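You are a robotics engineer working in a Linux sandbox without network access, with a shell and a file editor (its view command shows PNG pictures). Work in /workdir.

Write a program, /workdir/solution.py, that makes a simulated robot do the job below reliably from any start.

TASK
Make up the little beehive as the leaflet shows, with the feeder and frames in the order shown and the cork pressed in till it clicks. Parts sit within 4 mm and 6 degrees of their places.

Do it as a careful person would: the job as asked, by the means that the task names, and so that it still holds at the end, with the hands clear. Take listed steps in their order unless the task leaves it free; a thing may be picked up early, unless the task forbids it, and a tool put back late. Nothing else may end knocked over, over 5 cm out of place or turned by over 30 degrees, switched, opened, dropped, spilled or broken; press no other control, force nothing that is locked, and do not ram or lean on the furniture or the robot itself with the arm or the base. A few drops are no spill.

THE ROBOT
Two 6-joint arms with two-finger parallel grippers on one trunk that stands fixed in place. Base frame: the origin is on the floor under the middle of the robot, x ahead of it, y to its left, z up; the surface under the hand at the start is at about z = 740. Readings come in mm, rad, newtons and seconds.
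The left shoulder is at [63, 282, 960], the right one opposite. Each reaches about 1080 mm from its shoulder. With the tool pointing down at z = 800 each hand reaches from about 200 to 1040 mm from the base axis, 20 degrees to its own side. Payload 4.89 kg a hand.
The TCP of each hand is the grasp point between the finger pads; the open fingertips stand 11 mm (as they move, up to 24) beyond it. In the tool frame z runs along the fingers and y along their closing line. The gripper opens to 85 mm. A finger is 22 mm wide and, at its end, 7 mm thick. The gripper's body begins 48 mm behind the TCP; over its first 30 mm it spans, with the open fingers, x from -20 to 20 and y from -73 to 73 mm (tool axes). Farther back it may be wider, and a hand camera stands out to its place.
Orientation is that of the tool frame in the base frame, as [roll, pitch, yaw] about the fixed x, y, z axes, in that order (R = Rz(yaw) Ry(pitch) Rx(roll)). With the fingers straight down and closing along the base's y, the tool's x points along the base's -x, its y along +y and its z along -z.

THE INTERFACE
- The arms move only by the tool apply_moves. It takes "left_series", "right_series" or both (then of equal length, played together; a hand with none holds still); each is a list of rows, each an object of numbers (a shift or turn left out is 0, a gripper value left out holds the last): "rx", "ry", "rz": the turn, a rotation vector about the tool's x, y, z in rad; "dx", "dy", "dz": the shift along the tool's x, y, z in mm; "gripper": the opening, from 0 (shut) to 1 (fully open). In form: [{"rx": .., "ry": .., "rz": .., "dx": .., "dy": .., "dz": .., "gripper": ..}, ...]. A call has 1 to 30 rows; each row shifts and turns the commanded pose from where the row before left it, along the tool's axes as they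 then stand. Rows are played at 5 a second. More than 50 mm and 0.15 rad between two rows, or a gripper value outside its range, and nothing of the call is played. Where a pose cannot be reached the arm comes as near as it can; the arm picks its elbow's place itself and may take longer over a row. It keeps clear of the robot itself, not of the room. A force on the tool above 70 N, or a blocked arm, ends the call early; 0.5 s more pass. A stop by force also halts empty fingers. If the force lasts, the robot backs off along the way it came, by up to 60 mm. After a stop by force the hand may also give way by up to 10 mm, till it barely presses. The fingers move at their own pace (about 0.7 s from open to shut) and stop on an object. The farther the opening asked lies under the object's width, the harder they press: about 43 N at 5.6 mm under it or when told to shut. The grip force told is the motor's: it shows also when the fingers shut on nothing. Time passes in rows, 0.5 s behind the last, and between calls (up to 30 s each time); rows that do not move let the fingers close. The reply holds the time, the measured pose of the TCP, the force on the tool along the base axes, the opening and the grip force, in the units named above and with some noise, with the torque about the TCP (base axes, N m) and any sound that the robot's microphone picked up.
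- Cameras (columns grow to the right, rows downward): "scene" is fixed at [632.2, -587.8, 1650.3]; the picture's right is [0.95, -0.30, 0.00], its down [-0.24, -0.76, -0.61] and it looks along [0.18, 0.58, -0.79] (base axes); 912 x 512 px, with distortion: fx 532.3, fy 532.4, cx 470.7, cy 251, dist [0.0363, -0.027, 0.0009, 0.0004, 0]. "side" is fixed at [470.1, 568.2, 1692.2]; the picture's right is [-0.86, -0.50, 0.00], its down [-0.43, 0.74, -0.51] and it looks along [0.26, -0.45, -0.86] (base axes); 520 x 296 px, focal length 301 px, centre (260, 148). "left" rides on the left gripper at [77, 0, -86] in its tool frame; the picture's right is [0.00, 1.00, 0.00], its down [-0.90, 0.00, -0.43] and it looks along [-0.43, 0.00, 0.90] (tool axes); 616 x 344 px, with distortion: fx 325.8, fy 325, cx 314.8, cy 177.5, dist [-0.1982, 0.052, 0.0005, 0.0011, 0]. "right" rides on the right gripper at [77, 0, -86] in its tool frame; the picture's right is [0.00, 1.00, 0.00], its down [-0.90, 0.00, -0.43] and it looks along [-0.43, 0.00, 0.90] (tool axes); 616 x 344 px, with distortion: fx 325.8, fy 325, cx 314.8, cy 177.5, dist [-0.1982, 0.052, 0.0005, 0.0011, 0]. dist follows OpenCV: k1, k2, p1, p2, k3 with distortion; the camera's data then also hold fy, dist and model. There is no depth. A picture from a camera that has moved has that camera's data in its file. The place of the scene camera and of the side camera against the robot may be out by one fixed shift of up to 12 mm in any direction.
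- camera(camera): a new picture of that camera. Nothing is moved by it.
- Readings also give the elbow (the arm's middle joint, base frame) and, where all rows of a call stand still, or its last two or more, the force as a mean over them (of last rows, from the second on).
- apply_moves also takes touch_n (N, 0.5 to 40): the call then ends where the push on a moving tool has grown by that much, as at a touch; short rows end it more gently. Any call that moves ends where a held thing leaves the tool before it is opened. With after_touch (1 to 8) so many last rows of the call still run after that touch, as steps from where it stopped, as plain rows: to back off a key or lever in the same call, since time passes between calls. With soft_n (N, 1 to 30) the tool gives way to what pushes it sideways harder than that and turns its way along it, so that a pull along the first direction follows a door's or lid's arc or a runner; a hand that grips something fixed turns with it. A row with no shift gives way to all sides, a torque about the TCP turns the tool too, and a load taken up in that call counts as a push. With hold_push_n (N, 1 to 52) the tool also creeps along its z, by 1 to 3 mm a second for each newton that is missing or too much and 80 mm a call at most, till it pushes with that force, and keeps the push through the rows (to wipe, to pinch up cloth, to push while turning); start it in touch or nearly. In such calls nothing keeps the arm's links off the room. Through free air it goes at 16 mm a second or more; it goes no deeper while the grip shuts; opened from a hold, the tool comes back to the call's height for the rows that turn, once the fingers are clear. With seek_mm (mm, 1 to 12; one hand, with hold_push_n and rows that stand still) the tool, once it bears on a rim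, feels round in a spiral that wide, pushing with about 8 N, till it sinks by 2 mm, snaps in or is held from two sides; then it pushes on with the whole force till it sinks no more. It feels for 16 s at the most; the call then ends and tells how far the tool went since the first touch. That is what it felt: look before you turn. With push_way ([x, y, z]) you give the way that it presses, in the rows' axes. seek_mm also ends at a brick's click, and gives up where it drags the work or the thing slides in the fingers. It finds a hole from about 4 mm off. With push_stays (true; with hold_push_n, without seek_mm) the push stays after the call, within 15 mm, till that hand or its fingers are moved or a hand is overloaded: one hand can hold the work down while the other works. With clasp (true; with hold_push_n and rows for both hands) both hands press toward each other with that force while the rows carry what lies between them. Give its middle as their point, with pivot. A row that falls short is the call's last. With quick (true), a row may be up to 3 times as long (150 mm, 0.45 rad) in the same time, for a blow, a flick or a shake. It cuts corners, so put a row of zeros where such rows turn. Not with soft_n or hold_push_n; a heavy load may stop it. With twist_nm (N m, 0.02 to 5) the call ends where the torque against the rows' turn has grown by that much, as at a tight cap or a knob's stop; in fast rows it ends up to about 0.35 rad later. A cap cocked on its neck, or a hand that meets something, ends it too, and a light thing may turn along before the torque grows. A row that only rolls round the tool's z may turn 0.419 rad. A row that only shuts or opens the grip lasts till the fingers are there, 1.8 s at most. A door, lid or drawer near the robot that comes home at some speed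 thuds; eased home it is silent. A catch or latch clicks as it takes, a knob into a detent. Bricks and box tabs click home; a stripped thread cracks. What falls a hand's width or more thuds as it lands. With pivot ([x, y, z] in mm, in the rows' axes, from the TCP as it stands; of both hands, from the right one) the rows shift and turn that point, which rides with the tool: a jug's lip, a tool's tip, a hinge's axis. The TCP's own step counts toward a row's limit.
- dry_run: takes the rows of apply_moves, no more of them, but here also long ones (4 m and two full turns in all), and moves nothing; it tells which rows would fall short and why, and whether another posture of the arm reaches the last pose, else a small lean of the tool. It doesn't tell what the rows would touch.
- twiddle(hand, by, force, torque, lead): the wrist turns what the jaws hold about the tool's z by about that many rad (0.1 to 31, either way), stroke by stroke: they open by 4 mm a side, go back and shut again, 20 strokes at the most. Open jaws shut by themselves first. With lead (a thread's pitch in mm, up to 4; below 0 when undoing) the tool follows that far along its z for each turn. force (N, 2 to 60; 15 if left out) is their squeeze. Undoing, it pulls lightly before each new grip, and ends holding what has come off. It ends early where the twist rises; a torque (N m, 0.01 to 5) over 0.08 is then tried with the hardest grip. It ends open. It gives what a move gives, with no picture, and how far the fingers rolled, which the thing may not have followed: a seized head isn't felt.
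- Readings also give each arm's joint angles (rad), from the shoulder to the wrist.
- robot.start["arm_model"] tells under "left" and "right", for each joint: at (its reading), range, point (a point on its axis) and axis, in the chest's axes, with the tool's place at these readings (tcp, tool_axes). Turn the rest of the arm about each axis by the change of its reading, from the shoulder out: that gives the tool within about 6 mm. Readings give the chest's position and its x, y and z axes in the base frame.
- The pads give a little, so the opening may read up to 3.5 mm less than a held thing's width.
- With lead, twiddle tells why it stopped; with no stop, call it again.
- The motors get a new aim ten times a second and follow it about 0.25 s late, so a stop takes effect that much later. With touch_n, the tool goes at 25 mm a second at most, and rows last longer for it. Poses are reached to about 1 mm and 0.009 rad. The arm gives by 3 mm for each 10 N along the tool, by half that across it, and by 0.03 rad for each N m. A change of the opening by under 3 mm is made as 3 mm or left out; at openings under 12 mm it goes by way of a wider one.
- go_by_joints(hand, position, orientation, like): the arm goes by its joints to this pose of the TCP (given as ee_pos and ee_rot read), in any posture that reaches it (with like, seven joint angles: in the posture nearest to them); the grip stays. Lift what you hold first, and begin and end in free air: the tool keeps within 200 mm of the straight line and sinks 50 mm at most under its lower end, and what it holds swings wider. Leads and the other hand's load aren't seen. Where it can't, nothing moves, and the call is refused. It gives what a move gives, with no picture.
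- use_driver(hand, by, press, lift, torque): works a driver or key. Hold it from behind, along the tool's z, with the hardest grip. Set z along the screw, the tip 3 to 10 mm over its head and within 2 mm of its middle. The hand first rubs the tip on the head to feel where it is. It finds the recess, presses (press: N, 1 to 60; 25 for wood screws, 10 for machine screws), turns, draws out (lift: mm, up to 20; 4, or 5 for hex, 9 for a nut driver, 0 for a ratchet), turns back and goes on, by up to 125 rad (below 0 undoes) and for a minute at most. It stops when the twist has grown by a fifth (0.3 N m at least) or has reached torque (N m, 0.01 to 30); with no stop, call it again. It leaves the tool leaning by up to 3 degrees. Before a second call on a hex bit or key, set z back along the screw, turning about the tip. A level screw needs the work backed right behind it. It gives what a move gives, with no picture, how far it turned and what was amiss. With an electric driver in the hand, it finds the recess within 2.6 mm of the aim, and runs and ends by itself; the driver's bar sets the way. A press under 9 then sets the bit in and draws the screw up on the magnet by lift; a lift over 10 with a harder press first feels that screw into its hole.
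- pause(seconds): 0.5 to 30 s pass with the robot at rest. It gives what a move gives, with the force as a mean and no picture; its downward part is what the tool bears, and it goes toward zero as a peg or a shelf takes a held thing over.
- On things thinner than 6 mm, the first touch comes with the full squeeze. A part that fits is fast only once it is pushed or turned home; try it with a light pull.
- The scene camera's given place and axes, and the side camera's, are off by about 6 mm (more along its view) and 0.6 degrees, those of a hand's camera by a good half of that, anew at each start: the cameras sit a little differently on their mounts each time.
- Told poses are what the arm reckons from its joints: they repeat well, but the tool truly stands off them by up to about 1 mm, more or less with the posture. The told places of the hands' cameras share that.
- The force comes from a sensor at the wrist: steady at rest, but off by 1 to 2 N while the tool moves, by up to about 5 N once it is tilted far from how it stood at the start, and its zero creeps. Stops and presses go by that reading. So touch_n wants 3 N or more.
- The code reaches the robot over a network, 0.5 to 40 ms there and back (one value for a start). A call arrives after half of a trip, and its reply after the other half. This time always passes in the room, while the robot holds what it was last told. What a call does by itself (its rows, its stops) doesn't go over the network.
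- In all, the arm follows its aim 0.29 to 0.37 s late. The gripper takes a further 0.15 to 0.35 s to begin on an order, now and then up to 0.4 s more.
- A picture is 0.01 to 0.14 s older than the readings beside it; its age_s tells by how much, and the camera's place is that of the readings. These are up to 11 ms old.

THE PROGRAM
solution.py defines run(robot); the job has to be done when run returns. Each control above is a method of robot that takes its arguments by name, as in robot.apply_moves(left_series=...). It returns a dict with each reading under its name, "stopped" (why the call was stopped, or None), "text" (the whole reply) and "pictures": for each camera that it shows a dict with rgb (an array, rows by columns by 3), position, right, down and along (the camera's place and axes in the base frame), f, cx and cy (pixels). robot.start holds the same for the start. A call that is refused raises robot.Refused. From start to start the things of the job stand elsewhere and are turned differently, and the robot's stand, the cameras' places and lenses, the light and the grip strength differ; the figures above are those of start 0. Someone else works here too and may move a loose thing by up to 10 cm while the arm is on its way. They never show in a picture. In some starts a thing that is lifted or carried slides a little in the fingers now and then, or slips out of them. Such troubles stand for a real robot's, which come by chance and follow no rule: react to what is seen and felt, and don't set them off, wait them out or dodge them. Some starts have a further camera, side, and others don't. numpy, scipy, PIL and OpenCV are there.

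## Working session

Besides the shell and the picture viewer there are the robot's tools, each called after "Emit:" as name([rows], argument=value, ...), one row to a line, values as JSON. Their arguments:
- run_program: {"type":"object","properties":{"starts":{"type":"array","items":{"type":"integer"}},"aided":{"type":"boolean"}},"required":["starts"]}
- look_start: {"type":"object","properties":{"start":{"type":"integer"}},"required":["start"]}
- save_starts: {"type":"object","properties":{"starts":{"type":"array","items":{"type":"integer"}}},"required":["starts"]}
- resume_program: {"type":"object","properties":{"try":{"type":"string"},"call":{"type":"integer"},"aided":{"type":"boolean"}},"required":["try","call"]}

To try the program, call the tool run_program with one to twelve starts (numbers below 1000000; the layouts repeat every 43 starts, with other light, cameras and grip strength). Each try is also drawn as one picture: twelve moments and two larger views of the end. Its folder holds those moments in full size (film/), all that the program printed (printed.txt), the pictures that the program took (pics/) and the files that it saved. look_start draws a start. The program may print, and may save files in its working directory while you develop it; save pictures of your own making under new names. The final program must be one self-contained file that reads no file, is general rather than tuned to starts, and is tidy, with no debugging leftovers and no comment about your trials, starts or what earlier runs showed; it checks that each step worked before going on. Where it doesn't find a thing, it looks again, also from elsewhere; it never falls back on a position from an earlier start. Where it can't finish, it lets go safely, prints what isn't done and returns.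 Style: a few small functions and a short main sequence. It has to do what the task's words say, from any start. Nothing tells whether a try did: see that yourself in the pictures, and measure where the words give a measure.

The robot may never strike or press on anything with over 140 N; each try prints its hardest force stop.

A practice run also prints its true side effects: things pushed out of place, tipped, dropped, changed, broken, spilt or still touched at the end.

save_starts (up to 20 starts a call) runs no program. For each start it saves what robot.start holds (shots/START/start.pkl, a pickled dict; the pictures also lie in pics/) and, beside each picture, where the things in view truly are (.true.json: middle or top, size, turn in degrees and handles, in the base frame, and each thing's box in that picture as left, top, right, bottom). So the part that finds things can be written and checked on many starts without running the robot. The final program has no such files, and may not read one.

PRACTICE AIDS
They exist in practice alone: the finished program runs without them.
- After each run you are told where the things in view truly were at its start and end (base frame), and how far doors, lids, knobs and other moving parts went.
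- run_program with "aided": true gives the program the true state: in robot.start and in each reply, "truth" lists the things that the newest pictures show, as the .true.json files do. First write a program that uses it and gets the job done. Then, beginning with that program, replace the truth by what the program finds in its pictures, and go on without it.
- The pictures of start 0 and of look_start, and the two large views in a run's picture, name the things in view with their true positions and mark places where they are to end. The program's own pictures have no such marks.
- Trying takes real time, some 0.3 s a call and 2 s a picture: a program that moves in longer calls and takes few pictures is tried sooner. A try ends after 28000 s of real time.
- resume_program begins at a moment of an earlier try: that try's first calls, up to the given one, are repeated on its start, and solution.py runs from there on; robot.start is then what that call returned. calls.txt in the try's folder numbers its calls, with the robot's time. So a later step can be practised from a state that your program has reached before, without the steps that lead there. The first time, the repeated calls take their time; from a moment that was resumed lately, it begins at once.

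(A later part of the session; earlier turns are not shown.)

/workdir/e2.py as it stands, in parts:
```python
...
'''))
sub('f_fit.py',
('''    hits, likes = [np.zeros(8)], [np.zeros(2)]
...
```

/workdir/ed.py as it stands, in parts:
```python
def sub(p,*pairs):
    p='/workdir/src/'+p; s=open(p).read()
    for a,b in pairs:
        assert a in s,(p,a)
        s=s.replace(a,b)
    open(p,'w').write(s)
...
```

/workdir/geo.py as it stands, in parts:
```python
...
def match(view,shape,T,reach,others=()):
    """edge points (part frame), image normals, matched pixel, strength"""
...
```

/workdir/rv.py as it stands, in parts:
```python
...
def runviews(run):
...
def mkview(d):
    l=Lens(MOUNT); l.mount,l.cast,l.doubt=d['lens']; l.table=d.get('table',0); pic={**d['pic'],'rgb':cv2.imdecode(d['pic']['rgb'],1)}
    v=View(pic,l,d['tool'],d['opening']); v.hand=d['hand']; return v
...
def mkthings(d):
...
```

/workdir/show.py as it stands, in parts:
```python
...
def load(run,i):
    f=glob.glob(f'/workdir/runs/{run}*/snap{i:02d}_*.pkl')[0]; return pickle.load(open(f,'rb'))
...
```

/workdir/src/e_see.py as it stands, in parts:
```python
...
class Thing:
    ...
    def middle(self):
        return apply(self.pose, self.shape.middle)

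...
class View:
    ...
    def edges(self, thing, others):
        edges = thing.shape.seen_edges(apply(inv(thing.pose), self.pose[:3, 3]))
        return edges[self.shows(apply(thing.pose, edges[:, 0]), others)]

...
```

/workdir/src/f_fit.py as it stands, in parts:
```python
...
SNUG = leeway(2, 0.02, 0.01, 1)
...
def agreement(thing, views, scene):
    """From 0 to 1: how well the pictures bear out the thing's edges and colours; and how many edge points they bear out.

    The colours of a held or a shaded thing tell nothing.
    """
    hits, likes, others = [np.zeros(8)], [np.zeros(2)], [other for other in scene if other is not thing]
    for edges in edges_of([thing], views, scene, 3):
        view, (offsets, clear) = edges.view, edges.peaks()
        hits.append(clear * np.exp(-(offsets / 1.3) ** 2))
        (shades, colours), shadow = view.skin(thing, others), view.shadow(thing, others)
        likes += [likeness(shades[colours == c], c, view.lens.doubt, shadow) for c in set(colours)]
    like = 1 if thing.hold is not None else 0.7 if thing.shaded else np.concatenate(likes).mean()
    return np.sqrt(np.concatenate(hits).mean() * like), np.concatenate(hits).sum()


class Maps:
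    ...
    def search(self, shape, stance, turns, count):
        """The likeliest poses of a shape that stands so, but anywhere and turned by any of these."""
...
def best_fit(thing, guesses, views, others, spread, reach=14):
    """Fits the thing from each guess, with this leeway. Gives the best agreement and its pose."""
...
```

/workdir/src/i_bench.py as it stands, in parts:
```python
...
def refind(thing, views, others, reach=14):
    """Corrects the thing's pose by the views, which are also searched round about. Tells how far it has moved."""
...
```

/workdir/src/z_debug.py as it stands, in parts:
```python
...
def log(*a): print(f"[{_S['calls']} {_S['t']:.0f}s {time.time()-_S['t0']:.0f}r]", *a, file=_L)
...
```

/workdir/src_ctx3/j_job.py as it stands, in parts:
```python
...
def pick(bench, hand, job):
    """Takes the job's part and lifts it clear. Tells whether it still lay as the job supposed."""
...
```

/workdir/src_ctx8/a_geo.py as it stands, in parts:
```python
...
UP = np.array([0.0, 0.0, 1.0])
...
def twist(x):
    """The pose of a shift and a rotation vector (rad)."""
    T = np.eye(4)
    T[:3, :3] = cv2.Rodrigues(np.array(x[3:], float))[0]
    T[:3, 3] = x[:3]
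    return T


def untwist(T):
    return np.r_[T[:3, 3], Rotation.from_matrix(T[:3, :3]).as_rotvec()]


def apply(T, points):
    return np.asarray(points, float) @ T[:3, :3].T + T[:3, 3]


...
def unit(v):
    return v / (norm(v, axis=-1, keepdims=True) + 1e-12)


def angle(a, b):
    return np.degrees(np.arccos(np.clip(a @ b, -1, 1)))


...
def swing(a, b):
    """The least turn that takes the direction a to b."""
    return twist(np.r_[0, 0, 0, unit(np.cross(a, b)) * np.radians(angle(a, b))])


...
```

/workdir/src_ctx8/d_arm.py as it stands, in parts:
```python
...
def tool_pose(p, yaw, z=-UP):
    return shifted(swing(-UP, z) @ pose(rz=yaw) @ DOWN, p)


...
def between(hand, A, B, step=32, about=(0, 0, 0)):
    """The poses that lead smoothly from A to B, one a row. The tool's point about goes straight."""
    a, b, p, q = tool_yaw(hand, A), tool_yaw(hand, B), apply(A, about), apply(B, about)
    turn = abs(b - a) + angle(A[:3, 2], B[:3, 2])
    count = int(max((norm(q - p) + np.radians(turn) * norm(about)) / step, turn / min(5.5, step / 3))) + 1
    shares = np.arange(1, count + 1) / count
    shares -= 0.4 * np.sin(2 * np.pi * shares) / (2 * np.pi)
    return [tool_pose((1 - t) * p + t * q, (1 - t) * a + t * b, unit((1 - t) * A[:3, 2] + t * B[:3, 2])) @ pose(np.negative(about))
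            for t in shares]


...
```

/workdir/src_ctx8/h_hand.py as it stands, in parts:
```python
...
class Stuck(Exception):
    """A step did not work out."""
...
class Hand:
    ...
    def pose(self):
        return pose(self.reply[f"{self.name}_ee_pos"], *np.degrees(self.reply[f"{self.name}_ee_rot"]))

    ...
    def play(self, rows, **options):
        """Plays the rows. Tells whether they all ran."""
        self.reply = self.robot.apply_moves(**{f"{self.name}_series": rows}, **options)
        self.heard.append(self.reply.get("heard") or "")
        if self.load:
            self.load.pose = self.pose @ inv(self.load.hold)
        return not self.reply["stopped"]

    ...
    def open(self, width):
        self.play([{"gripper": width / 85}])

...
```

```bash
cd /workdir && python - <<'E'
import glob,re,collections
cnt=collections.Counter()
for p in sorted(glob.glob('runs/*/log.txt')):
    L=open(p).read().split('\n'); pick=None; tl=None
    for i,l in enumerate(L):
        m=re.match(r'\[(\d+) (\d+)s',l)
        if ' PICK ' in l: pick=l; tl=None; cnt[l.split('PICK ')[1].split()[0]]+=1
        if ' load [' in l and tl is None and m: tl=int(m[2])
        if 'left the tool' in l and pick:
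            print(p[5:17],pick.split('PICK ')[1][:28],'dt',None if tl is None else int(m[2])-tl,re.search(r'row \d+',l)[0] if 'row' in l else '',re.findall(r'\[[-\d., ]+\]',l)[:1],'thud'*('thud' in l))
print(cnt)
E
python rv.py 031_start131 0.8 3 37a 38a 39a 40 58 59
```

```text
013_start2/l entrance bar right final cos dt 1 row 3 ['[801.4, -109.9, 875.3]'] 
013_start4/l cork left aside cost 4.3 lea dt 11 row 12 ['[722.8, 121.9, 838.0]'] 
013_start4/l cork left aside cost 4.4 lea dt 16 row 16 ['[744.5, 120.0, 954.5]'] thud
013_start7/l entrance bar right final cos dt 2 row 8 ['[690.8, -200.8, 908.4]'] thud
013_start7/l body left final cost 0.4 lea dt 2 row 6 ['[544.6, 180.2, 981.0]'] thud
017_start70/ feeder right final  cost 2.5 dt 2 row 6 ['[695.6, 129.1, 902.7]'] 
017_start70/ cork right final  cost 1.9 l dt 2 row 5 ['[890.6, -172.4, 906.8]'] 
017_start70/ roof right final  cost 0.9 l dt None row 5 ['[949.0, -420.4, 855.2]'] 
020_start65/ feeder left aside rough cost dt 2 row 7 ['[713.7, 214.8, 891.1]'] 
020_start87/ body left final  cost 0.3 le dt 2 row 6 ['[508.6, 281.0, 922.0]'] 
024_start109 roof right final  cost 0.4 l dt 2 row 7 ['[724.6, -375.3, 918.2]'] 
027_start137 entrance bar right final  co dt 2 row 6 ['[786.8, -11.4, 843.9]'] 
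027_start137 cork right final  cost 1.1 l dt 3 row 13 ['[808.4, -140.4, 977.4]'] thud
027_start137 cork left aside rough cost 8 dt 3 row 10 ['[546.3, 135.7, 799.3]'] 
028_start158 body left final  cost 0.4 le dt 2 row 10 ['[559.2, 166.7, 982.4]'] thud
028_start160 cork right final  cost 1.4 l dt 3 row 11 ['[813.6, -39.9, 979.4]'] thud
030_start162 entrance bar left final  cos dt 3 row 10 ['[576.0, 52.5, 844.1]'] 
030_start162 cork right final  cost 1.1 l dt 2 row 6 ['[716.0, -26.7, 802.8]'] 
030_start162 cork right final  cost 1.1 l dt 4 row 16 ['[655.0, -4.8, 970.2]'] thud
Counter({'brood': 92, 'honey': 87, 'feeder': 83, 'entrance': 79, 'cork': 64, 'body': 58, 'roof': 55, 'crown': 49})
```

View /workdir/pics/a.png

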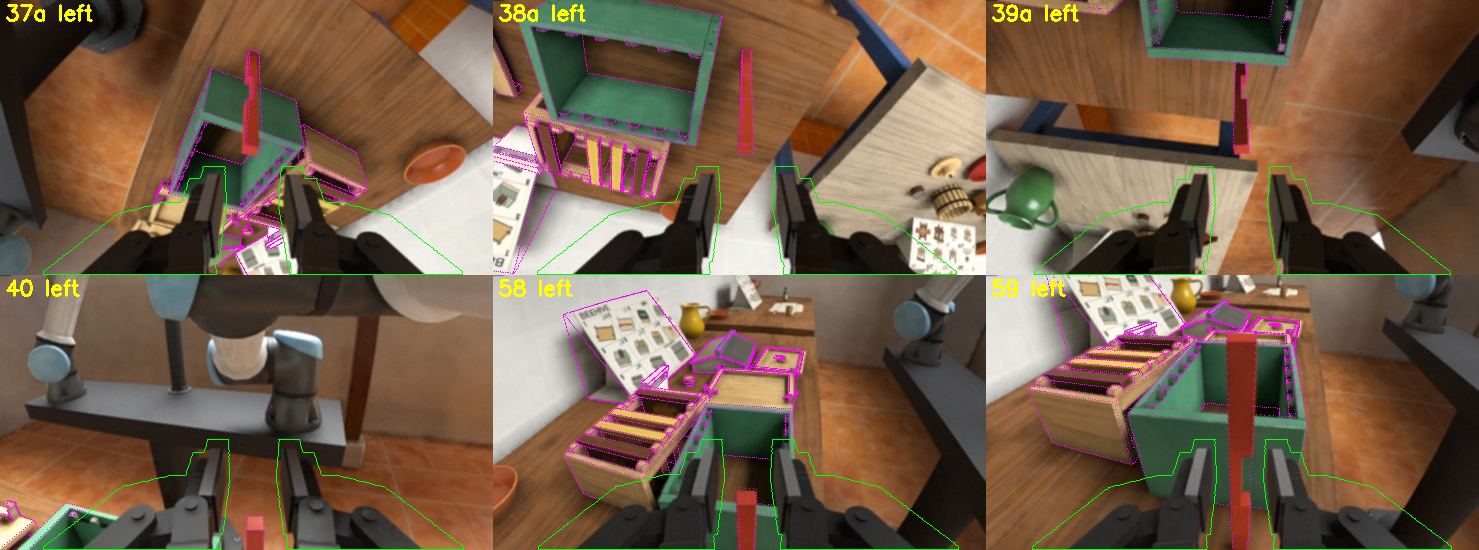

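```bash
cd /workdir && awk '/^\[298 /{f=1} /^\[336 /{f=0} f' runs/031_start133/log.txt | cut -c1-170; python - <<'E'
import pickle
D=pickle.load(open('/workdir/runs/031_start133/views.pkl','rb'))
for d in D:
    if 296<d['call']<337: print(d['n'],d['call'],d['hand'],d['tool'][:3,3].round(1),[(t['name'][-5:],t['centre'],t['yaw'],t['tilt']) for t in d['truth'] if t['name'] in('hive body','hive floor')][:2])
E
```

```text
[298 544s 1021r] PICK body right final  cost 0.5 lean 0 hold [ -0.   75.  107.4   0.  180.    0. ] lift [ 0.  0. 24.]
[302 552s 1034r]  refind body [69] 0.77 moved 0.6 err[-0.  -0.3  0.5] y0.4 t0.0/0
[304 558s 1044r]  refind body [70] 0.72 moved 0.3 err[-0.3 -0.2  0.5] y0.3 t0.0/0
[311 568s 1063r]  load [71] 0.48 d [ 0.2  1.  17.3 -1.5 -0.2 -0.9] err[-0.2  0.6 -0.3] y0.3 t1.8/2 w 14.1
[313 574s 1076r]  site [713. -53. 837.] up [ 0. -0.  1.]
[316 580s 1089r]  post True [ 525.  164. 1236.]
[318 580s 1091r]  load [72, 73] 0.4 d [ 1.   0.1 18.3 -5.2 -2.9 -2.5] err[ 0.6 -4.7 -6. ] y-0.2 t6.1/14 w 14.4
[318 580s 1092r]  refind hive [72, 73] 0.65 moved 0.3 err[-0.9  0.7 -0.1] y-0.3 t0.0/0
[318 580s 1092r]  align [-0.4 -0.4  0. ] err[-1.3  0.3 -0.1] y-0.4 t0.0/0
[321 584s 1103r]  load [74, 75] 0.49 d [-0.2 -1.4 -4.4 -3.2 -0.2 -0.1] err[ 0.3 -1.2 -5.6] y0.0 t3.2/8 w 14.4
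[321 584s 1104r]  refind hive [74, 75] 0.61 moved 1.2 err[-0.9  1.4 -0.1] y-0.1 t0.0/0
[321 584s 1104r]  align [-0.3  0.2 -0. ] err[-1.2  1.6 -0.1] y-0.2 t0.0/0
[325 592s 1120r]   stop right row 12 : touch  [707.1, 25.7, 917.2] [-0.5, -1.0, -2.3] 14.4
[325 592s 1120r]  down [ 0.6 -0.4 -0.4 -0.5  0.  -0. ]
[335 608s 1141r]  refind hive [76, 77] 0.57 moved 1.6 err[ 0.1  0.8 -0.1] y-0.5 t0.0/0
[335 608s 1142r]  align [ 0.3 -0.1  0. ] err[ 0.4  0.6 -0.1] y-0.7 t0.0/0
[335 608s 1142r] VERIFY body False 0.78 [-0.8  7.4  6.   4.3 -0.2  0.4] err[-0.4  0.2  0.2] y-0.3 t4.3/4
[335 608s 1143r] PICK body right final  cost 0.5 lean 4 hold [ -0.   75.  107.4   0.  180.    0. ] lift [ 0.  0. 32.]
[339 616s 1154r]  refind body [78] 0.74 moved 0.1 err[-0.4  0.4  0.2] y-0.2 t4.3/4
[341 622s 1163r]  refind body [79] 0.69 moved 0.4 err[-0.2  0.7  0.2] y-0.3 t4.3/4
[348 633s 1181r]  load [80] 0.75 d [ 0.1  1.2 -0.1  0.2  0.   0.2] err[-0.8  0.5 -0.1] y-0.6 t4.0/4 w 14.1
[350 635s 1185r]  site [714. -53. 837.] up [ 0. -0.  1.]
[353 640s 1195r]  post True [ 527.  164. 1208.]
[355 640s 1197r]  load [81, 82] 0.79 d [-0.1 -0.  -0.   0.   0.   0.1] err[-0.2  0.2 -0.2] y0.4 t0.1/0 w 14.1
[355 640s 1198r]  refind hive [81, 82] 0.69 moved 1.0 err[-0.6  0.5 -0.1] y-0.3 t0.0/0
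[355 640s 1198r]  align [-0.   0.3  0. ] err[-0.6  0.8 -0.1] y-0.3 t0.0/0
[358 643s 1207r]  load [83, 84] 0.81 d [ 0.  -0.2 -0.   0.   0.   0.1] err[-0.6  0.4  0.6] y0.3 t0.1/0 w 14.1
[358 643s 1208r]  refind hive [83, 84] 0.66 moved 0.4 err[-0.6  0.4 -0.1] y-0.2 t0.0/0
[358 643s 1208r]  align [0.1 0.1 0. ] err[-0.5  0.5 -0.1] y-0.2 t0.0/0
[360 648s 1220r]   stop right row 11 : touch  [705.4, 21.4, 887.8] [-0.9, -1.1, -1.9] 14.1
[360 648s 1220r]  down [ 0.9 -0.6  0.5 -0.3 -0.2  0.3]
[370 665s 1246r]  refind hive [85, 86] 0.68 moved 1.4 err[ 0.5  1.4 -0. ] y-0.5 t0.0/0
[370 665s 1247r]  align [-0.2 -0.1  0. ] err[ 0.3  1.3 -0. ] y-0.5 t0.0/0
[370 665s 1247r] VERIFY body True 0.77 [-0.4 -0.7  0.   0.  -0.   0.6] err[-0.7  0.3  0.5] y0.1 t0.0/0
[370 665s 1247r] ADDED body [-0.4 -0.7 40.   0.  -0.   0.6]
[372 672s 1258r] PICK feeder left final  cost 3.4 lean 0 hold [   0.    14.    13.2 -127.3 -127.3   -0. ] lift [  0.   0. 112.]
[376 679s 1271r]  refind feeder [87] 0.83 moved 0.5 err[0.6 1.  0.5] y-0.2 t0.0/0
[378 683s 1278r]  refind feeder [88] 0.83 moved 0.3 err[0.5 0.7 0.5] y-0.2 t0.0/0
[385 696s 1304r]  load [89] 0.74 d [ 0.   0.9  0.   0.  -0.  -0.1] err[ 0.4  0.8 -0.7] y0.4 t0.0/0 w 19.9
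[386 701s 1316r]    left  HEARD thud [665.3, -49.3, 1027.8] [0.9, -0.1, 0.4] 30.0
[386 701s 1316r] INJECT feeder 19 24 [666. -35. 967.]
[388 703s 1318r] STUCK the arm was stopped on its way score 0.74 in ['seat', 'hover', 'carry', 'travel']
[390 708s 1325r] SURVEY
[416 734s 1377r]  spot feeder 0.64 err[ 144.5 -321.7  -24. ] y25.0 t90.0/89
[416 734s 1377r] HUNT feeder [665. -35. 979.] views from 98
[453 817s 1516r]  inspect feeder [104, 105, 106] 0.67 err[-0.   0.8 -1.5] y-0.1 t90.0/89 up [1. 0. 0.]
[453 817s 1516r]  hunted feeder [709. -64. 774.] err[-0.   0.8 -1.5] y-0.1 t90.0/89
[453 817s 1516r] surveyed [('hive', 'err[-0.1  1.2 -0. ] y-0.7 t0.0/0'), ('holder', 'err[-0.4 -0.   0.5] y-0.2 t0.0/0')] [array([-3.9,  2.2, -0.7,  0.1, -0. ,  0.1]), arr
[453 817s 1521r] STUCK there was no way to take the feeder score 0.67 in ['do_step', 'do_step', 'advance', 'choose_job']
[455 827s 1535r] SURVEY
[481 853s 1583r] surveyed [('hive', 'err[ 0.   1.2 -0. ] y-0.6 t0.0/0'), ('holder', 'err[-0.3  0.1  0.5] y-0.2 t0.0/0')] [array([-3.9,  2.2, -0.7,  0.1, -0. ,  0.1]), arr
[481 853s 1588r] STUCK there was no way to take the feeder score 0.8 in ['do_step', 'do_step', 'advance', 'choose_job']
[483 863s 1605r] SURVEY
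[509 889s 1656r] surveyed [('hive', 'err[-0.1  1.2 -0. ] y-0.6 t0.0/0'), ('holder', 'err[-0.4  0.1  0.5] y-0.3 t0.0/0')] [array([-3.9,  2.2, -0.7,  0.1, -0. ,  0.1]), arr
[509 889s 1660r] STUCK there was no way to take the feeder score 0.81 in ['do_step', 'do_step', 'advance', 'choose_job']
[511 900s 1678r] SURVEY
[537 926s 1724r] surveyed [('hive', 'err[-0.   1.2 -0. ] y-0.7 t0.0/0'), ('holder', 'err[-0.6 -0.   0.5] y-0.3 t0.0/0')] [array([-3.9,  2.2, -0.7,  0.1, -0. ,  0.1]), arr
[537 926s 1729r] STUCK there was no way to take the feeder score 0.8 in ['do_step', 'do_step', 'advance', 'choose_job']
[539 937s 1746r] SURVEY
[565 963s 1791r] surveyed [('hive', 'err[ 0.2  1.2 -0. ] y-0.7 t0.0/0'), ('holder', 'err[-0.3  0.   0.5] y-0.3 t0.0/0')] [array([-3.9,  2.2, -0.7,  0.1, -0. ,  0.1]), arr
[565 963s 1796r] STUCK there was no way to take the feeder score 0.8 in ['do_step', 'do_step', 'advance', 'choose_job']
[567 973s 1810r] SURVEY
[593 1000s 1854r] surveyed [('hive', 'err[-0.1  1.2 -0. ] y-0.6 t0.0/0'), ('holder', 'err[-0.4  0.1  0.5] y-0.3 t0.0/0')] [array([-3.9,  2.2, -0.7,  0.1, -0. ,  0.1]), ar
[593 1000s 1859r] STUCK there was no way to take the feeder score 0.8 in ['do_step', 'do_step', 'advance', 'choose_job']
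[593 1000s 1859r] GAVE UP feeder ABORT
[596 1012s 1876r] PICK brood frame left final  cost 1.5 lean 0 hold [   0.    14.    13.2 -127.3 -127.3   -0. ] lift [  0.   0. 112.]
[600 1019s 1887r]  refind brood frame [147] 0.75 moved 0.3 err[-0.2  0.9  0.5] y-0.3 t0.0/0
[602 1023s 1894r]  refind brood frame [148] 0.72 moved 0.3 err[-0.4  0.9  0.5] y-0.2 t0.0/0
[609 1036s 1920r]  load [149] 0.72 d [-0.3 -0.3 -0.  -0.  -0.   0. ] err[0.1 0.7 0.5] y-0.2 t0.0/0 w 19.9
[610 1039s 1926r] INJECT brood frame 8 26 [807. 172. 923.]
[612 1041s 1929r] STUCK the arm was stopped on its way score 0.72 in ['seat', 'hover', 'carry', 'travel']
[614 1046s 1938r] SURVEY
[640 1072s 1991r]  spot brood frame 0.28 err[-113.6 -428.7   37.5] y-11.8 t0.0/90
[640 1072s 1991r] HUNT brood frame [807. 172. 934.] views from 158
[676 1146s 2121r]  inspect brood frame [164, 165, 166] 0.61 err[ 0.1 -0.  -0.4] y-0.5 t89.3/90 up [ 1.   -0.    0.01]
[676 1146s 2121r]  hunted brood frame [706. 110. 750.] err[ 0.1 -0.  -0.4] y-0.5 t89.3/90
[676 1146s 2121r] surveyed [('hive', 'err[ 0.1  0.7 -0. ] y-0.6 t0.0/0'), ('holder', 'err[-0.4  0.   0.5] y-0.2 t0.0/0')] [array([-3.9,  2.2, -0.7,  0.1, -0. ,  0.1]), ar
[678 1153s 2132r] PICK brood frame left final  cost 1.6 lean 10 hold [  0.   17.5  14.8 122.  122.  -10.7] lift [  0.   0. 112.]
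[682 1160s 2144r]  refind brood frame [167] 0.8 moved 0.5 err[-0.2  0.5  0.5] y-0.2 t0.0/0
[684 1164s 2152r]  refind brood frame [168] 0.74 moved 2.6 err[-2.8  0.1  0.5] y-0.2 t0.0/0
[691 1177s 2180r]  load [169] 0.67 d [ 0.3 -0.5 -0.1 -0.   0.  -0. ] err[-3.5 -0.1  0.4] y-0.1 t0.1/0 w 19.9
[692 1182s 2189r] INJECT brood frame 16 25 [778.  15. 973.]
[694 1183s 2192r] STUCK the arm was stopped on its way score 0.67 in ['seat', 'hover', 'carry', 'travel']
[696 1189s 2200r] SURVEY
[722 1214s 2242r]  spot brood frame 0.42 err[30.3 -4.8 23.5] y0.1 t0.0/70
[722 1214s 2242r] HUNT brood frame [777.  16. 984.] views from 178
[755 1285s 2367r]  inspect brood frame [184, 185, 186] 0.61 err[0.4 0.6 1.6] y1.5 t71.6/70 up [ 0.95 -0.01  0.32]
[755 1285s 2367r]  hunted brood frame [760. 169. 766.] err[0.4 0.6 1.6] y1.5 t71.6/70
[755 1285s 2367r] surveyed [('hive', 'err[ 0.2  0.8 -0. ] y-0.6 t0.0/0'), ('holder', 'err[-0.2  0.3  0.5] y-0.1 t0.0/0')] [array([-3.9,  2.2, -0.7,  0.1, -0. ,  0.1]), ar
[755 1285s 2369r] PICK brood frame left aside rough cost 5.0 lean 1 hold [ 16.9  73.   -5.  -69.3 -69.3  69.3] lift [-72.  72.  18.]
[761 1298s 2388r]  refind brood frame [187] 0.54 moved 0.4 err[ 0.3  0.8 -0.4] y-0.8 t89.3/90
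[763 1305s 2398r]  refind brood frame [188] 0.53 moved 0.8 err[ 0.1 -0.1 -0.5] y-1.1 t89.3/90
[767 1314s 2416r]  load [189] 0.66 d [-0.1 -0.5  0.   0.  -0.   0.4] err[-0.9 -0.3 -0.5] y3.5 t89.2/89 w 10.8
[769 1321s 2431r]  site [644. 331. 788.] up [0. 0. 1.]
[772 1328s 2446r]  post True [ 569.  121. 1126.]
[774 1328s 2449r]  load [190, 191] 0.82 d [ 0.1  0.2  0.  -0.1  0.  -0.4] err[ 1.1  0.1 -0.3] y0.8 t0.2/0 w 10.8
[779 1337s 2469r]   stop left row 11 : touch  [621.6, 403.0, 831.5] [-0.1, 0.6, 1.9] 10.8
[779 1337s 2469r]  down [ 0.5  0.1  0.8 -0.1  0.2  0.2]
[788 1355s 2497r] END
69 302 right [ 592.6  187.6 1005.7] [('floor', [715.0, -70.0, 766.0], 6.0, 0), (' body', [667.0, 188.0, 797.0], 90.0, 0)]
70 304 right [593.3 187.6 880.9] [('floor', [715.0, -70.0, 766.0], 6.0, 0), (' body', [667.0, 188.0, 797.0], 90.0, 0)]
71 311 right [591.6 187.6 870.2] [('floor', [715.0, -70.0, 766.0], 6.0, 0), (' body', [664.0, 188.0, 801.0], 91.0, 2)]
72 317 right [ 705.5   21.5 1005.8] [('floor', [715.0, -70.0, 766.0], 6.0, 0), (' body', [717.0, -41.0, 920.0], 8.0, 14)]
73 318 left [ 524.9  164.  1235.9] [('floor', [715.0, -70.0, 766.0], 6.0, 0), (' body', [717.0, -41.0, 920.0], 8.0, 14)]
74 320 right [706.9  23.8 942.3] [('floor', [715.0, -70.0, 766.0], 6.0, 0), (' body', [713.0, -47.0, 863.0], 6.0, 8)]
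75 321 left [ 524.9  164.  1235.9] [('floor', [715.0, -70.0, 766.0], 6.0, 0), (' body', [713.0, -47.0, 863.0], 6.0, 8)]
76 332 right [ 583.1  -15.9 1114.2] [('floor', [715.0, -70.0, 766.0], 6.0, 0), (' body', [713.0, -50.0, 843.0], 6.0, 4)]
77 335 right [ 676.3 -180.7 1113.7] [('floor', [715.0, -70.0, 766.0], 6.0, 0), (' body', [713.0, -50.0, 843.0], 6.0, 4)]
```

```bash
cd /workdir && python - <<'E'
import glob,re
for p in sorted(glob.glob('runs/0[23]*/log.txt')):
    L=open(p).read().split('\n'); seq=[]; pick=None
    def flush():
        if pick and any(abs(z)>4 for z in seq if isinstance(z,float)): print(p[5:17],pick,seq)
    for l in L:
        if ' PICK ' in l: flush(); pick=l.split('PICK ')[1][:22]; seq=[]
        elif ' load [' in l:
            d=[float(x) for x in re.search(r' d \[([^\]]*)\]',l)[1].split()]; seq.append(d[2])
        elif 'left the tool' in l: seq.append('OUT')
        elif 'VERIFY' in l: seq.append('True' in l)
    flush()
E
```

```text
020_start65/ feeder left aside roug [-5.1, 0.0]
020_start79/ honey frame left final [-0.0, -0.0, 0.0, -3.1, 0.0, 0.2, 0.0, 0.0, -0.0, -0.4, -2.0, 0.0, 0.0, 2.3, 0.0, 4.2, 0.0]
020_start79/ crown board right fina [0.1, 5.3, -0.0, -0.1, True]
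020_start87/ crown board right fina [0.0, 4.3, 0.0, -0.0, True]
021_start56/ brood frame left final [0.1, 5.7, 0.0, -0.0, True]
021_start56/ crown board left final [0.1, 8.4, 1.4, -0.0, True]
021_start66/ feeder right aside rou [4.9, -3.6]
021_start69/ roof right final  cost [-0.0, 5.5, -0.0, -0.0, True]
024_start103 entrance bar right asi [-0.7, 5.2]
024_start108 feeder left aside roug [-5.7, 5.6]
024_start109 feeder right aside rou [-3.4, 4.3]
024_start109 feeder right final  co [0.0, 5.2, -0.8, -0.0, True]
024_start109 honey frame left final [-0.0, 5.3, 0.0, 0.0, True]
024_start78/ feeder left aside roug [-5.7, 4.4]
024_start84/ feeder left aside roug [-5.4, 5.1]
027_start137 honey frame left final [0.0, 10.1, 0.0, 0.0, True]
027_start148 brood frame left final [0.0, 4.6, -0.0, 0.0, True]
027_start149 body left final  cost  [0.0, 8.6, -0.0, -0.0, True]
027_start149 roof right final  cost [0.0, 6.9, 4.4, -0.0, False]
028_start157 body left final  cost  [0.0, 6.0, 0.0, -0.0, True]
028_start159 crown board right fina [0.1, 6.2, 0.0, 0.1, True]
028_start160 honey frame left final [-0.0, 10.4, -0.0, 0.0, True]
028_start160 crown board right fina [0.1, 4.7, 0.0, -0.0, True]
030_start162 brood frame left final [0.0, -0.7, 5.0, True]
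030_start163 crown board right fina [0.1, 6.0, -0.0, True]
031_start133 body right final  cost [17.3, 18.3, -4.4, False]
```

```bash
cd /workdir && cat > e4.py <<'E'
from ed import *
sub('d_arm.py',
('''    turn = abs(b - a) + angle(A[:3, 2], B[:3, 2])
''','''    s, u = (untwist(swing(-UP, T[:3, 2])) for T in (A, B))
    turn = abs(b - a) + np.degrees(norm(u - s))
'''),
('''    return [tool_pose((1 - t) * p + t * q, (1 - t) * a + t * b, unit((1 - t) * A[:3, 2] + t * B[:3, 2])) @ pose(np.negative(about))
            for t in shares]
''','''    return [tool_pose(p + t * (q - p), a + t * (b - a), apply(twist(s + t * (u - s)), -UP)) @ pose(np.negative(about))
            for t in shares]
'''))
sub('f_fit.py',('[np.zeros(8)], [np.zeros(2)], [other','[np.zeros(8)], [np.full(4, 0.3)], [other'))
sub('h_hand.py',
('''        self.reply = self.robot.apply_moves(**{f"{self.name}_series": rows}, **options)
''','''        try:
            self.reply = self.robot.apply_moves(**{f"{self.name}_series": rows}, **options)
        except self.robot.Refused as refusal:
            raise Stuck(refusal) from refusal
'''))
E
python e4.py; cat t11.py | head -30; cat > t46.py <<'E'
from rv import *
D=runviews('031_start131')
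for n,reach in ((40,14),(58,14),(59,24),(77,14),(95,14)):
    T=mkthings(D[n]); b=[t for t in T if t.name=='entrance bar'][0]; oth=[t for t in T if t is not b]; v=mkview(D[n])
    print(n,len(v.edges(b,oth)),best_fit(b,[b.pose],[v],oth,SNUG,reach)[0],end=' ')
    try: print(refind(b,[v],oth,reach),b.middle.round(1),agreement(b,[v],oth))
    except Stuck as e: print(e)
rng=np.random.default_rng(1); worst=np.zeros(2)
for k in range(300):
    A,B=(tool_pose(rng.uniform((400,-300,800),(900,500,1200)),rng.uniform(0,360),apply(pose(ry=rng.uniform(0,125),rz=rng.uniform(0,360)),-UP)) for _ in 'ab')
    P=[A,*between('left',A,B,32,rng.uniform(-100,100,3)*(k%2))]; x=np.array([untwist(inv(S)@T) for S,T in zip(P,P[1:])]); assert abs(P[-1]-B).max()<1e-6
    worst=np.maximum(worst,[norm(x[:,:3],axis=1).max(),norm(x[:,3:],axis=1).max()])
print(worst)
E
python t46.py
```

```text
from t9 import *
def desc(j):
    T=j.source.pose@j.grasp.hold
    return f"{j.part.name.split()[-1]}:{j.hand[0]}{j.cost:.0f}/l{angle(T[:3,2],-UP):.0f}{'D' if not j.grasp.width else 'R' if j.grasp.rough else ''}"
def why(h,A,B,w,th,load,o):
    import dev; _t=dev.through; out=[]
    def thr(hand,stops,step=32,load=None):
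        P=_t(hand,stops,step,load)
        if step==24:
            for k,T in enumerate(P):
                po=Posture(hand,T); r=room(hand,T,w,th); gp=gap(load.shape,T@inv(load.hold),th) if load else 30
                if po.spare<=0 or min(r,gp)<0.5: out.append(f'{k}/{len(P)} sp{po.spare:.0f} ro{po.roll:.0f} {"" if po.fine else "UNFINE "}r{r:.0f} g{gp:.0f}'); break
        return P
    dev.through=thr; route(h,A,B,w,th,load); dev.through=_t
    o.append(f'[rolls {Posture(h,A).roll:.0f} {Posture(h,B).roll:.0f} z{A[:3,2].round(1)}{B[:3,2].round(1)} '+'; '.join(out[:16:7])+']')
def play(part,goals,th,loose,area,o,verbose=False):
    for k in range(6):
        j=part.shape is BODY and early_job(Thing('',BULK,goals[0]@pose((0,0,-39))),th,loose,area) or next_job(part,goals,th,loose,area)
        if not j: o.append('FAIL:'+part.name); return False
        t=next(iter(j.targets())); h,g=j.hand,j.grasp; j.part.hold=g.hold
        r1=route(h,tool_pose((380,540*SIDE[h],1120),0),j.source.pose@g.hold@BACK,j.source.opening(h,g)[0],th)
        r2=not g.width or any(route(h,shifted(j.source.pose@g.hold,j.source.lift),shifted(t.pose@g.hold,t.lift),g.width,j.source.others,j.part) for t in islice(j.targets(),6))
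        j.part.pose=t.pose; j.part.hold=None
        r3=route(h,t.pose@g.hold@BACK,tool_pose((380,540*SIDE[h],1120),0),t.opening(h,g)[0],th)
        if j.cost>4.5 or not j.final or not(r1 and r2 and r3): o.append(desc(j)+('' if j.final else f'>{t.pose[:2,3].round()}t{angle(t.pose[:3,2],UP):.0f}')+''.join(f' NOROUTE{i}' for i,r in enumerate((r1,r2,r3)) if not r))
        if j.final: return True
    o.append('LOOP')
if __name__=='__main__':
  for s in list(map(int,sys.argv[1:])) or range(43):
    t0=time.time(); th=scene(s); fl=[t for t in th if t.name=='hive floor'][0]; o=[]
40 30 0.44315041321430265 15.205840678351752 [567.  439.9 842. ] (np.float64(0.5725388863962716), np.float64(17.55904306376701))
58 54 0.6511054337117924 2.429224025246182 [551.9 438.7 842. ] (np.float64(0.6511054337117924), np.float64(37.29004435091858))
59 116 0.44063890924100196 2.178606506254248 [551.4 440.8 842. ] (np.float64(0.44063890924100196), np.float64(78.95947699042065))
77 90 0.47961860802183703 0.721329926564445 [552.2 437.  842. ] (np.float64(0.47961860802183703), np.float64(76.02181290080219))
95 30 0.45275897535727555 15.317564930601034 [567.1 439.7 842. ] (np.float64(0.5619748551904407), np.float64(17.06822952677157))
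[43.88953577  0.13009039]
```

```bash
cd /workdir && ls && wc -l src/*.py && cat src/i_bench.py
```

```text
base0.py
base1.py
build.py
cal006.pkl
cal9.pkl
calib0.py
col9.pkl
collect_tail.py
dev.py
drop_true.pkl
e1.py
e2.py
e3.py
e4.py
ed.py
fit0.pkl
fit0.py
geo.py
judge.py
kin0.py
leaf.pkl
lib0.py
models0.py
mont.py
mv.py
o1.txt
o2.txt
ov0.py
ov1.py
ov2.py
pics
runs
rv.py
shots
show.py
solution.py
src
src_ctx3
src_ctx5
src_ctx6
src_ctx7
src_ctx8
start0
t1.py
t10.py
t11.py
t12.py
t13.py
t14.py
t15.py
t16.py
t17.py
t18.py
t19.py
t2.py
t20.py
t21.py
t22.py
t23.py
t24.py
t25.py
t26.py
t27.py
t28.py
t29.py
t3.py
t30.py
t31.py
t32.py
t33.py
t34.py
t35.py
t36.py
t37.py
t38.py
t39.py
t4.py
t40.py
t41.py
t42.py
t43.py
t44.py
t45.py
t46.py
t5.py
t6.py
t7.py
t8.py
t9.py
t_.py
truth.py
vol.py
   186 src/a_geo.py
    47 src/b_parts.py
    37 src/c_steps.py
    96 src/d_arm.py
   194 src/e_see.py
   224 src/f_fit.py
    93 src/f_space.py
   403 src/g_plan.py
   117 src/h_hand.py
   200 src/i_bench.py
   310 src/j_job.py
    91 src/z_debug.py
    26 src/z_drop.py
    16 src/z_exp.py
  2040 total


# ---------------------------------------------------------------- knowing the table

FOUND, SURE = 0.3, 0.55
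FIELD = (340, -700), (1300, 700)
LARGE = "body", "roof", "hive", "holder", "crown board"
SMALL = "leaflet", "honey frame", "brood frame", "feeder", "entrance bar", "cork"
SURVEY = [((560, 380), 0, 6), ((940, 360), 0, 24), ((880, 40), -15, 28), ((600, 40), -20, 8)]


class Hive(Thing):
    """The floor with all that has been built on it. Its parts' seats face the entrance, whichever way round they went in."""

    def __init__(self):
        super().__init__("hive", FLOOR)
        self.seats = {FLOOR: np.eye(4)}

    def add(self, part):
        seat = inv(self.pose) @ part.pose
        self.seats[part.shape] = seat @ pose(rz=180 * (seat[0, 0] < 0))
        solids = {colour: list(group) for colour, group in self.shape.solids.items()}
        for colour, group in part.shape.solids.items():
            solids.setdefault(colour, []).extend(apply(seat, solid) for solid in group)
        self.shape = Shape(**solids)


def misfit(shape, A, B):
    """How far two poses of a shape lie apart, in mm or, if that is more, in degrees; short axes count less."""
    axes, weights = (2,) if shape is CORK else (0, 1, 2), np.minimum(1, (shape.high - shape.low) / 50)
    return max(norm(apply(A - B, shape.middle)), *(weights[k] * angle(A[:3, k], B[:3, k]) for k in axes))


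def enough(thing):
    """The least agreement at which a thing counts as found; where only edges tell, chance gives more."""
    return 0.46 if thing.shaded else FOUND


def refind(thing, views, others, reach=14):
    """Corrects the thing's pose by the views, which are also searched round about. Tells how far it has moved."""
    if sum(len(view.edges(thing, others)) for view in views) < 16:
        return 0
    before, maps = thing.pose, Maps(views, thing.middle - 130 - thing.shape.radius, thing.middle + 130 + thing.shape.radius)
    turns = [0] if thing.shape is CORK else range(-40, 41, 4)
    guesses = [before, *maps.search(thing.shape, shifted(before, -thing.middle * (1, 1, 0)), turns, 4)]
    score, T = likelier(best_fit(thing, [before], views, others, SNUG, reach), best_fit(thing, guesses, views, others, LEVEL, reach))
    check(score > enough(thing), f"the {thing.name} was not where it had been")
    thing.pose = T
    return misfit(thing.shape, before, T)


def spot(thing, maps, found):
    """The agreement and the pose of the thing's likeliest place on the table, among those already found."""
    shape, views = thing.shape, maps.views
    holders = [other.pose for other in found if other.shape is HOLDER and shape in FRAMES]
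    slots = [T @ pose((44 * k, 0, 109)) for T in holders for k in range(-2, 3)]
    held = best_fit(thing, [T for T in slots if gap(shape, T, found) > -4], views, found, LEVEL)
    if held[0] > 0.45:
        return held
    turns = {"cork": [0], "hive": range(0, 360, 4), "leaflet": range(-150, -30, 3)}.get(thing.name, range(0, 180, 4))
    if thing.shaded:  # the grown hive looks much the same from behind
        turns = heading(thing.pose[:3, 0]) + np.arange(-60, 61, 4)
    guesses = maps.search(shape, stances(shape)[0], turns, 4)
    if shape in FRAMES:
        guesses += [G @ pose(shape.middle) @ pose(rx=turn) @ pose(-shape.middle)
                    for G in maps.search(shape, stances(shape)[1], range(0, 360, 5), 3) for turn in (0, 180)]
    if shape is LEAFLET:
        guesses = [G @ pose((k, 0, 0)) for G in guesses for k in range(-168, 169, 24)]
    guesses += [thing.pose] * (thing.pose is not None)
    return max(held, resting_fit(thing, guesses, views, found), key=lambda fit: fit[0])


class Bench:
    """The two hands, and the things on the table as far as they are known."""

    def __init__(self, robot):
        self.hands, self.hive, self.area, self.surveys = {name: Hand(robot, name) for name in SIDE}, Hive(), None, 0
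        self.known, self.handled, self.earlier_clicks = False, None, 0
        self.loose = [Thing(step.name, step.shape) for step in STEPS]
        self.fixtures = [self.hive, Thing("holder", HOLDER), Thing("leaflet", LEAFLET)]

    @property
    def things(self):
        return [thing for thing in self.fixtures + self.loose if thing.pose is not None]

    @property
    def clicks(self):
        return sum("snap" in sound for hand in self.hands.values() for sound in hand.heard)

    def others(self, *things):
        return [thing for thing in self.things if thing not in things]

    def partner(self, hand):
        return next(other for other in self.hands.values() if other is not hand)

    def take(self, name):
        """The named hand, with the other one out of its way."""
        self.partner(self.hands[name]).park(self.things)
        return self.hands[name]

    def overview(self):
        """Pictures of the whole table, each time from somewhat other places."""
        views, aside = [], (0, 12, -12)[self.surveys % 3]
        for name, side in SIDE.items():
            self.hands[name].park(self.things)
            hand = self.take(name)
            for (x, y), bearing, slant in SURVEY:
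                hand.move([view_pose((x - abs(aside), (y + 3 * aside) * side, TABLE), 520, (bearing + aside) * side, slant)])
                views.append(hand.look())
        self.surveys += 1
        return views

    def circle(self, target, distance, bearings):
        """Pictures of the target along these bearings, each by the hand on that side."""
        views = []
        for bearing in bearings:
            hand = self.take("left" if target[1] > 0.5 * distance * np.sin(np.radians(bearing)) else "right")
            views += hand.view(target, distance, bearing - heading(target - arm_base(hand.name)), self.things)
        return views

    def inspect(self, part):
        """Looks closely from three sides to tell just how a loose part lies. Gives the agreement and the views."""
        turn = 20 * (self.surveys % 3 - 1)
        views = self.circle(part.middle, 220 + 1.2 * part.shape.radius, (turn - 80, turn, turn + 80))
        score, T = stance_fit(part, views, self.others(part))
        part.pose = T if score > FOUND else part.pose
        return score, views

    def hunt(self, part, guesses, views):
        """Searches round the part's last place for it, however it may lie by now."""
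        centre, others, best = np.r_[part.middle[:2], TABLE + 90], self.others(part), (0.4, part.pose)
        views = views + self.circle(centre, 430, np.arange(-125, 126, 50) + 16 * (self.surveys % 3 - 1))
        for _ in range(3):
            space = Space(part.shape, views, others, centre - (300, 300, 96), centre + (300, 300, 180))
            score, T = best_fit(part, guesses + space.search(30), views, others, LOOSE)
            if score:
                part.pose = T
                score, close = self.inspect(part)
                best, views = likelier(best, (score, part.pose), 0), views + close
            if not score or best[0] > SURE:
                break
        part.pose = best[1]
        check(best[0] > 0.4, f"the {part.name} was not found")

    def unmoved(self, views):
        """The things that the views plainly show where they were."""
        found = []
        for thing in self.others(self.handled):
            score, T = best_fit(thing, [thing.pose], views, self.others(thing), SNUG)
            if score > (0.72 if thing.shape is BAR else SURE):
                thing.pose = T
                found.append(thing)
        return found

    def identify(self, names, views, found):
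        """Finds the things of these names that are not yet found. Gives a guess for each part that is in doubt."""
        maps, doubts = Maps(views, *FIELD), {}
        for thing in [t for name in names for t in self.fixtures + self.loose if t.name == name and t not in found]:
            score, T = spot(thing, maps, found)
            if self.area is not None and thing.pose is not None and thing in self.loose and (score < 0.7 or thing is self.handled):
                doubts[thing] = [T] * (T is not None)
            elif score > enough(thing):
                thing.pose = T
                found.append(thing)
        return doubts

    def calibrate(self, views, things):
        """Learns each camera's error on its mount from the things' edges, and its colours from the floor and the table round it."""
        lenses, others = [hand.lens for hand in self.hands.values()], [thing for thing in things if thing is not self.hive]
        adjust(things, views, things, (8, 6, 4, 3, 2), lenses)
        for lens in lenses:
            own = [view for view in views if view.lens is lens]
            wood = np.vstack([shades[colours == "pine"] for shades, colours in (view.skin(self.hive, others) for view in own)])
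            if len(wood):
                lens.cast, lens.doubt = lens.cast + np.float32(np.median(tint(wood), 0) - (0.18, 0, -0.32)), 0.02
                lens.table = np.percentile(np.concatenate([view.ground(self.hive, others) for view in own]), 60)

    def learn(self, views):
        """Finds the things for the first time, and with them learns the cameras and the extent of the table."""
        found = []
        self.identify(LARGE, views, found)
        check(self.hive in found, "the hive's floor was not found")
        self.calibrate(views, found)
        self.identify(SMALL, views, found)
        for name, turn in product(reversed(SIDE), (-70, 70)):
            views += self.take(name).view(self.hive.middle, 300, turn, found)
        self.calibrate(views, [thing for thing in found if thing.shape is not LEAFLET])
        self.area, self.hive.shaded = work_area(found), True

    def survey(self):
        """Looks the table over, and finds whatever has been moved or has fallen."""
        views = self.overview()
        if self.area is None:
            self.learn(views)
        else:
            for part, guesses in self.identify(LARGE + SMALL, views, self.unmoved(views)).items():
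                self.hunt(part, guesses, views)
        missing = [thing.name for thing in self.fixtures + self.loose if thing.pose is None]
        check(not missing, f"not found: {', '.join(missing)}")
        self.known, self.handled = True, None
```

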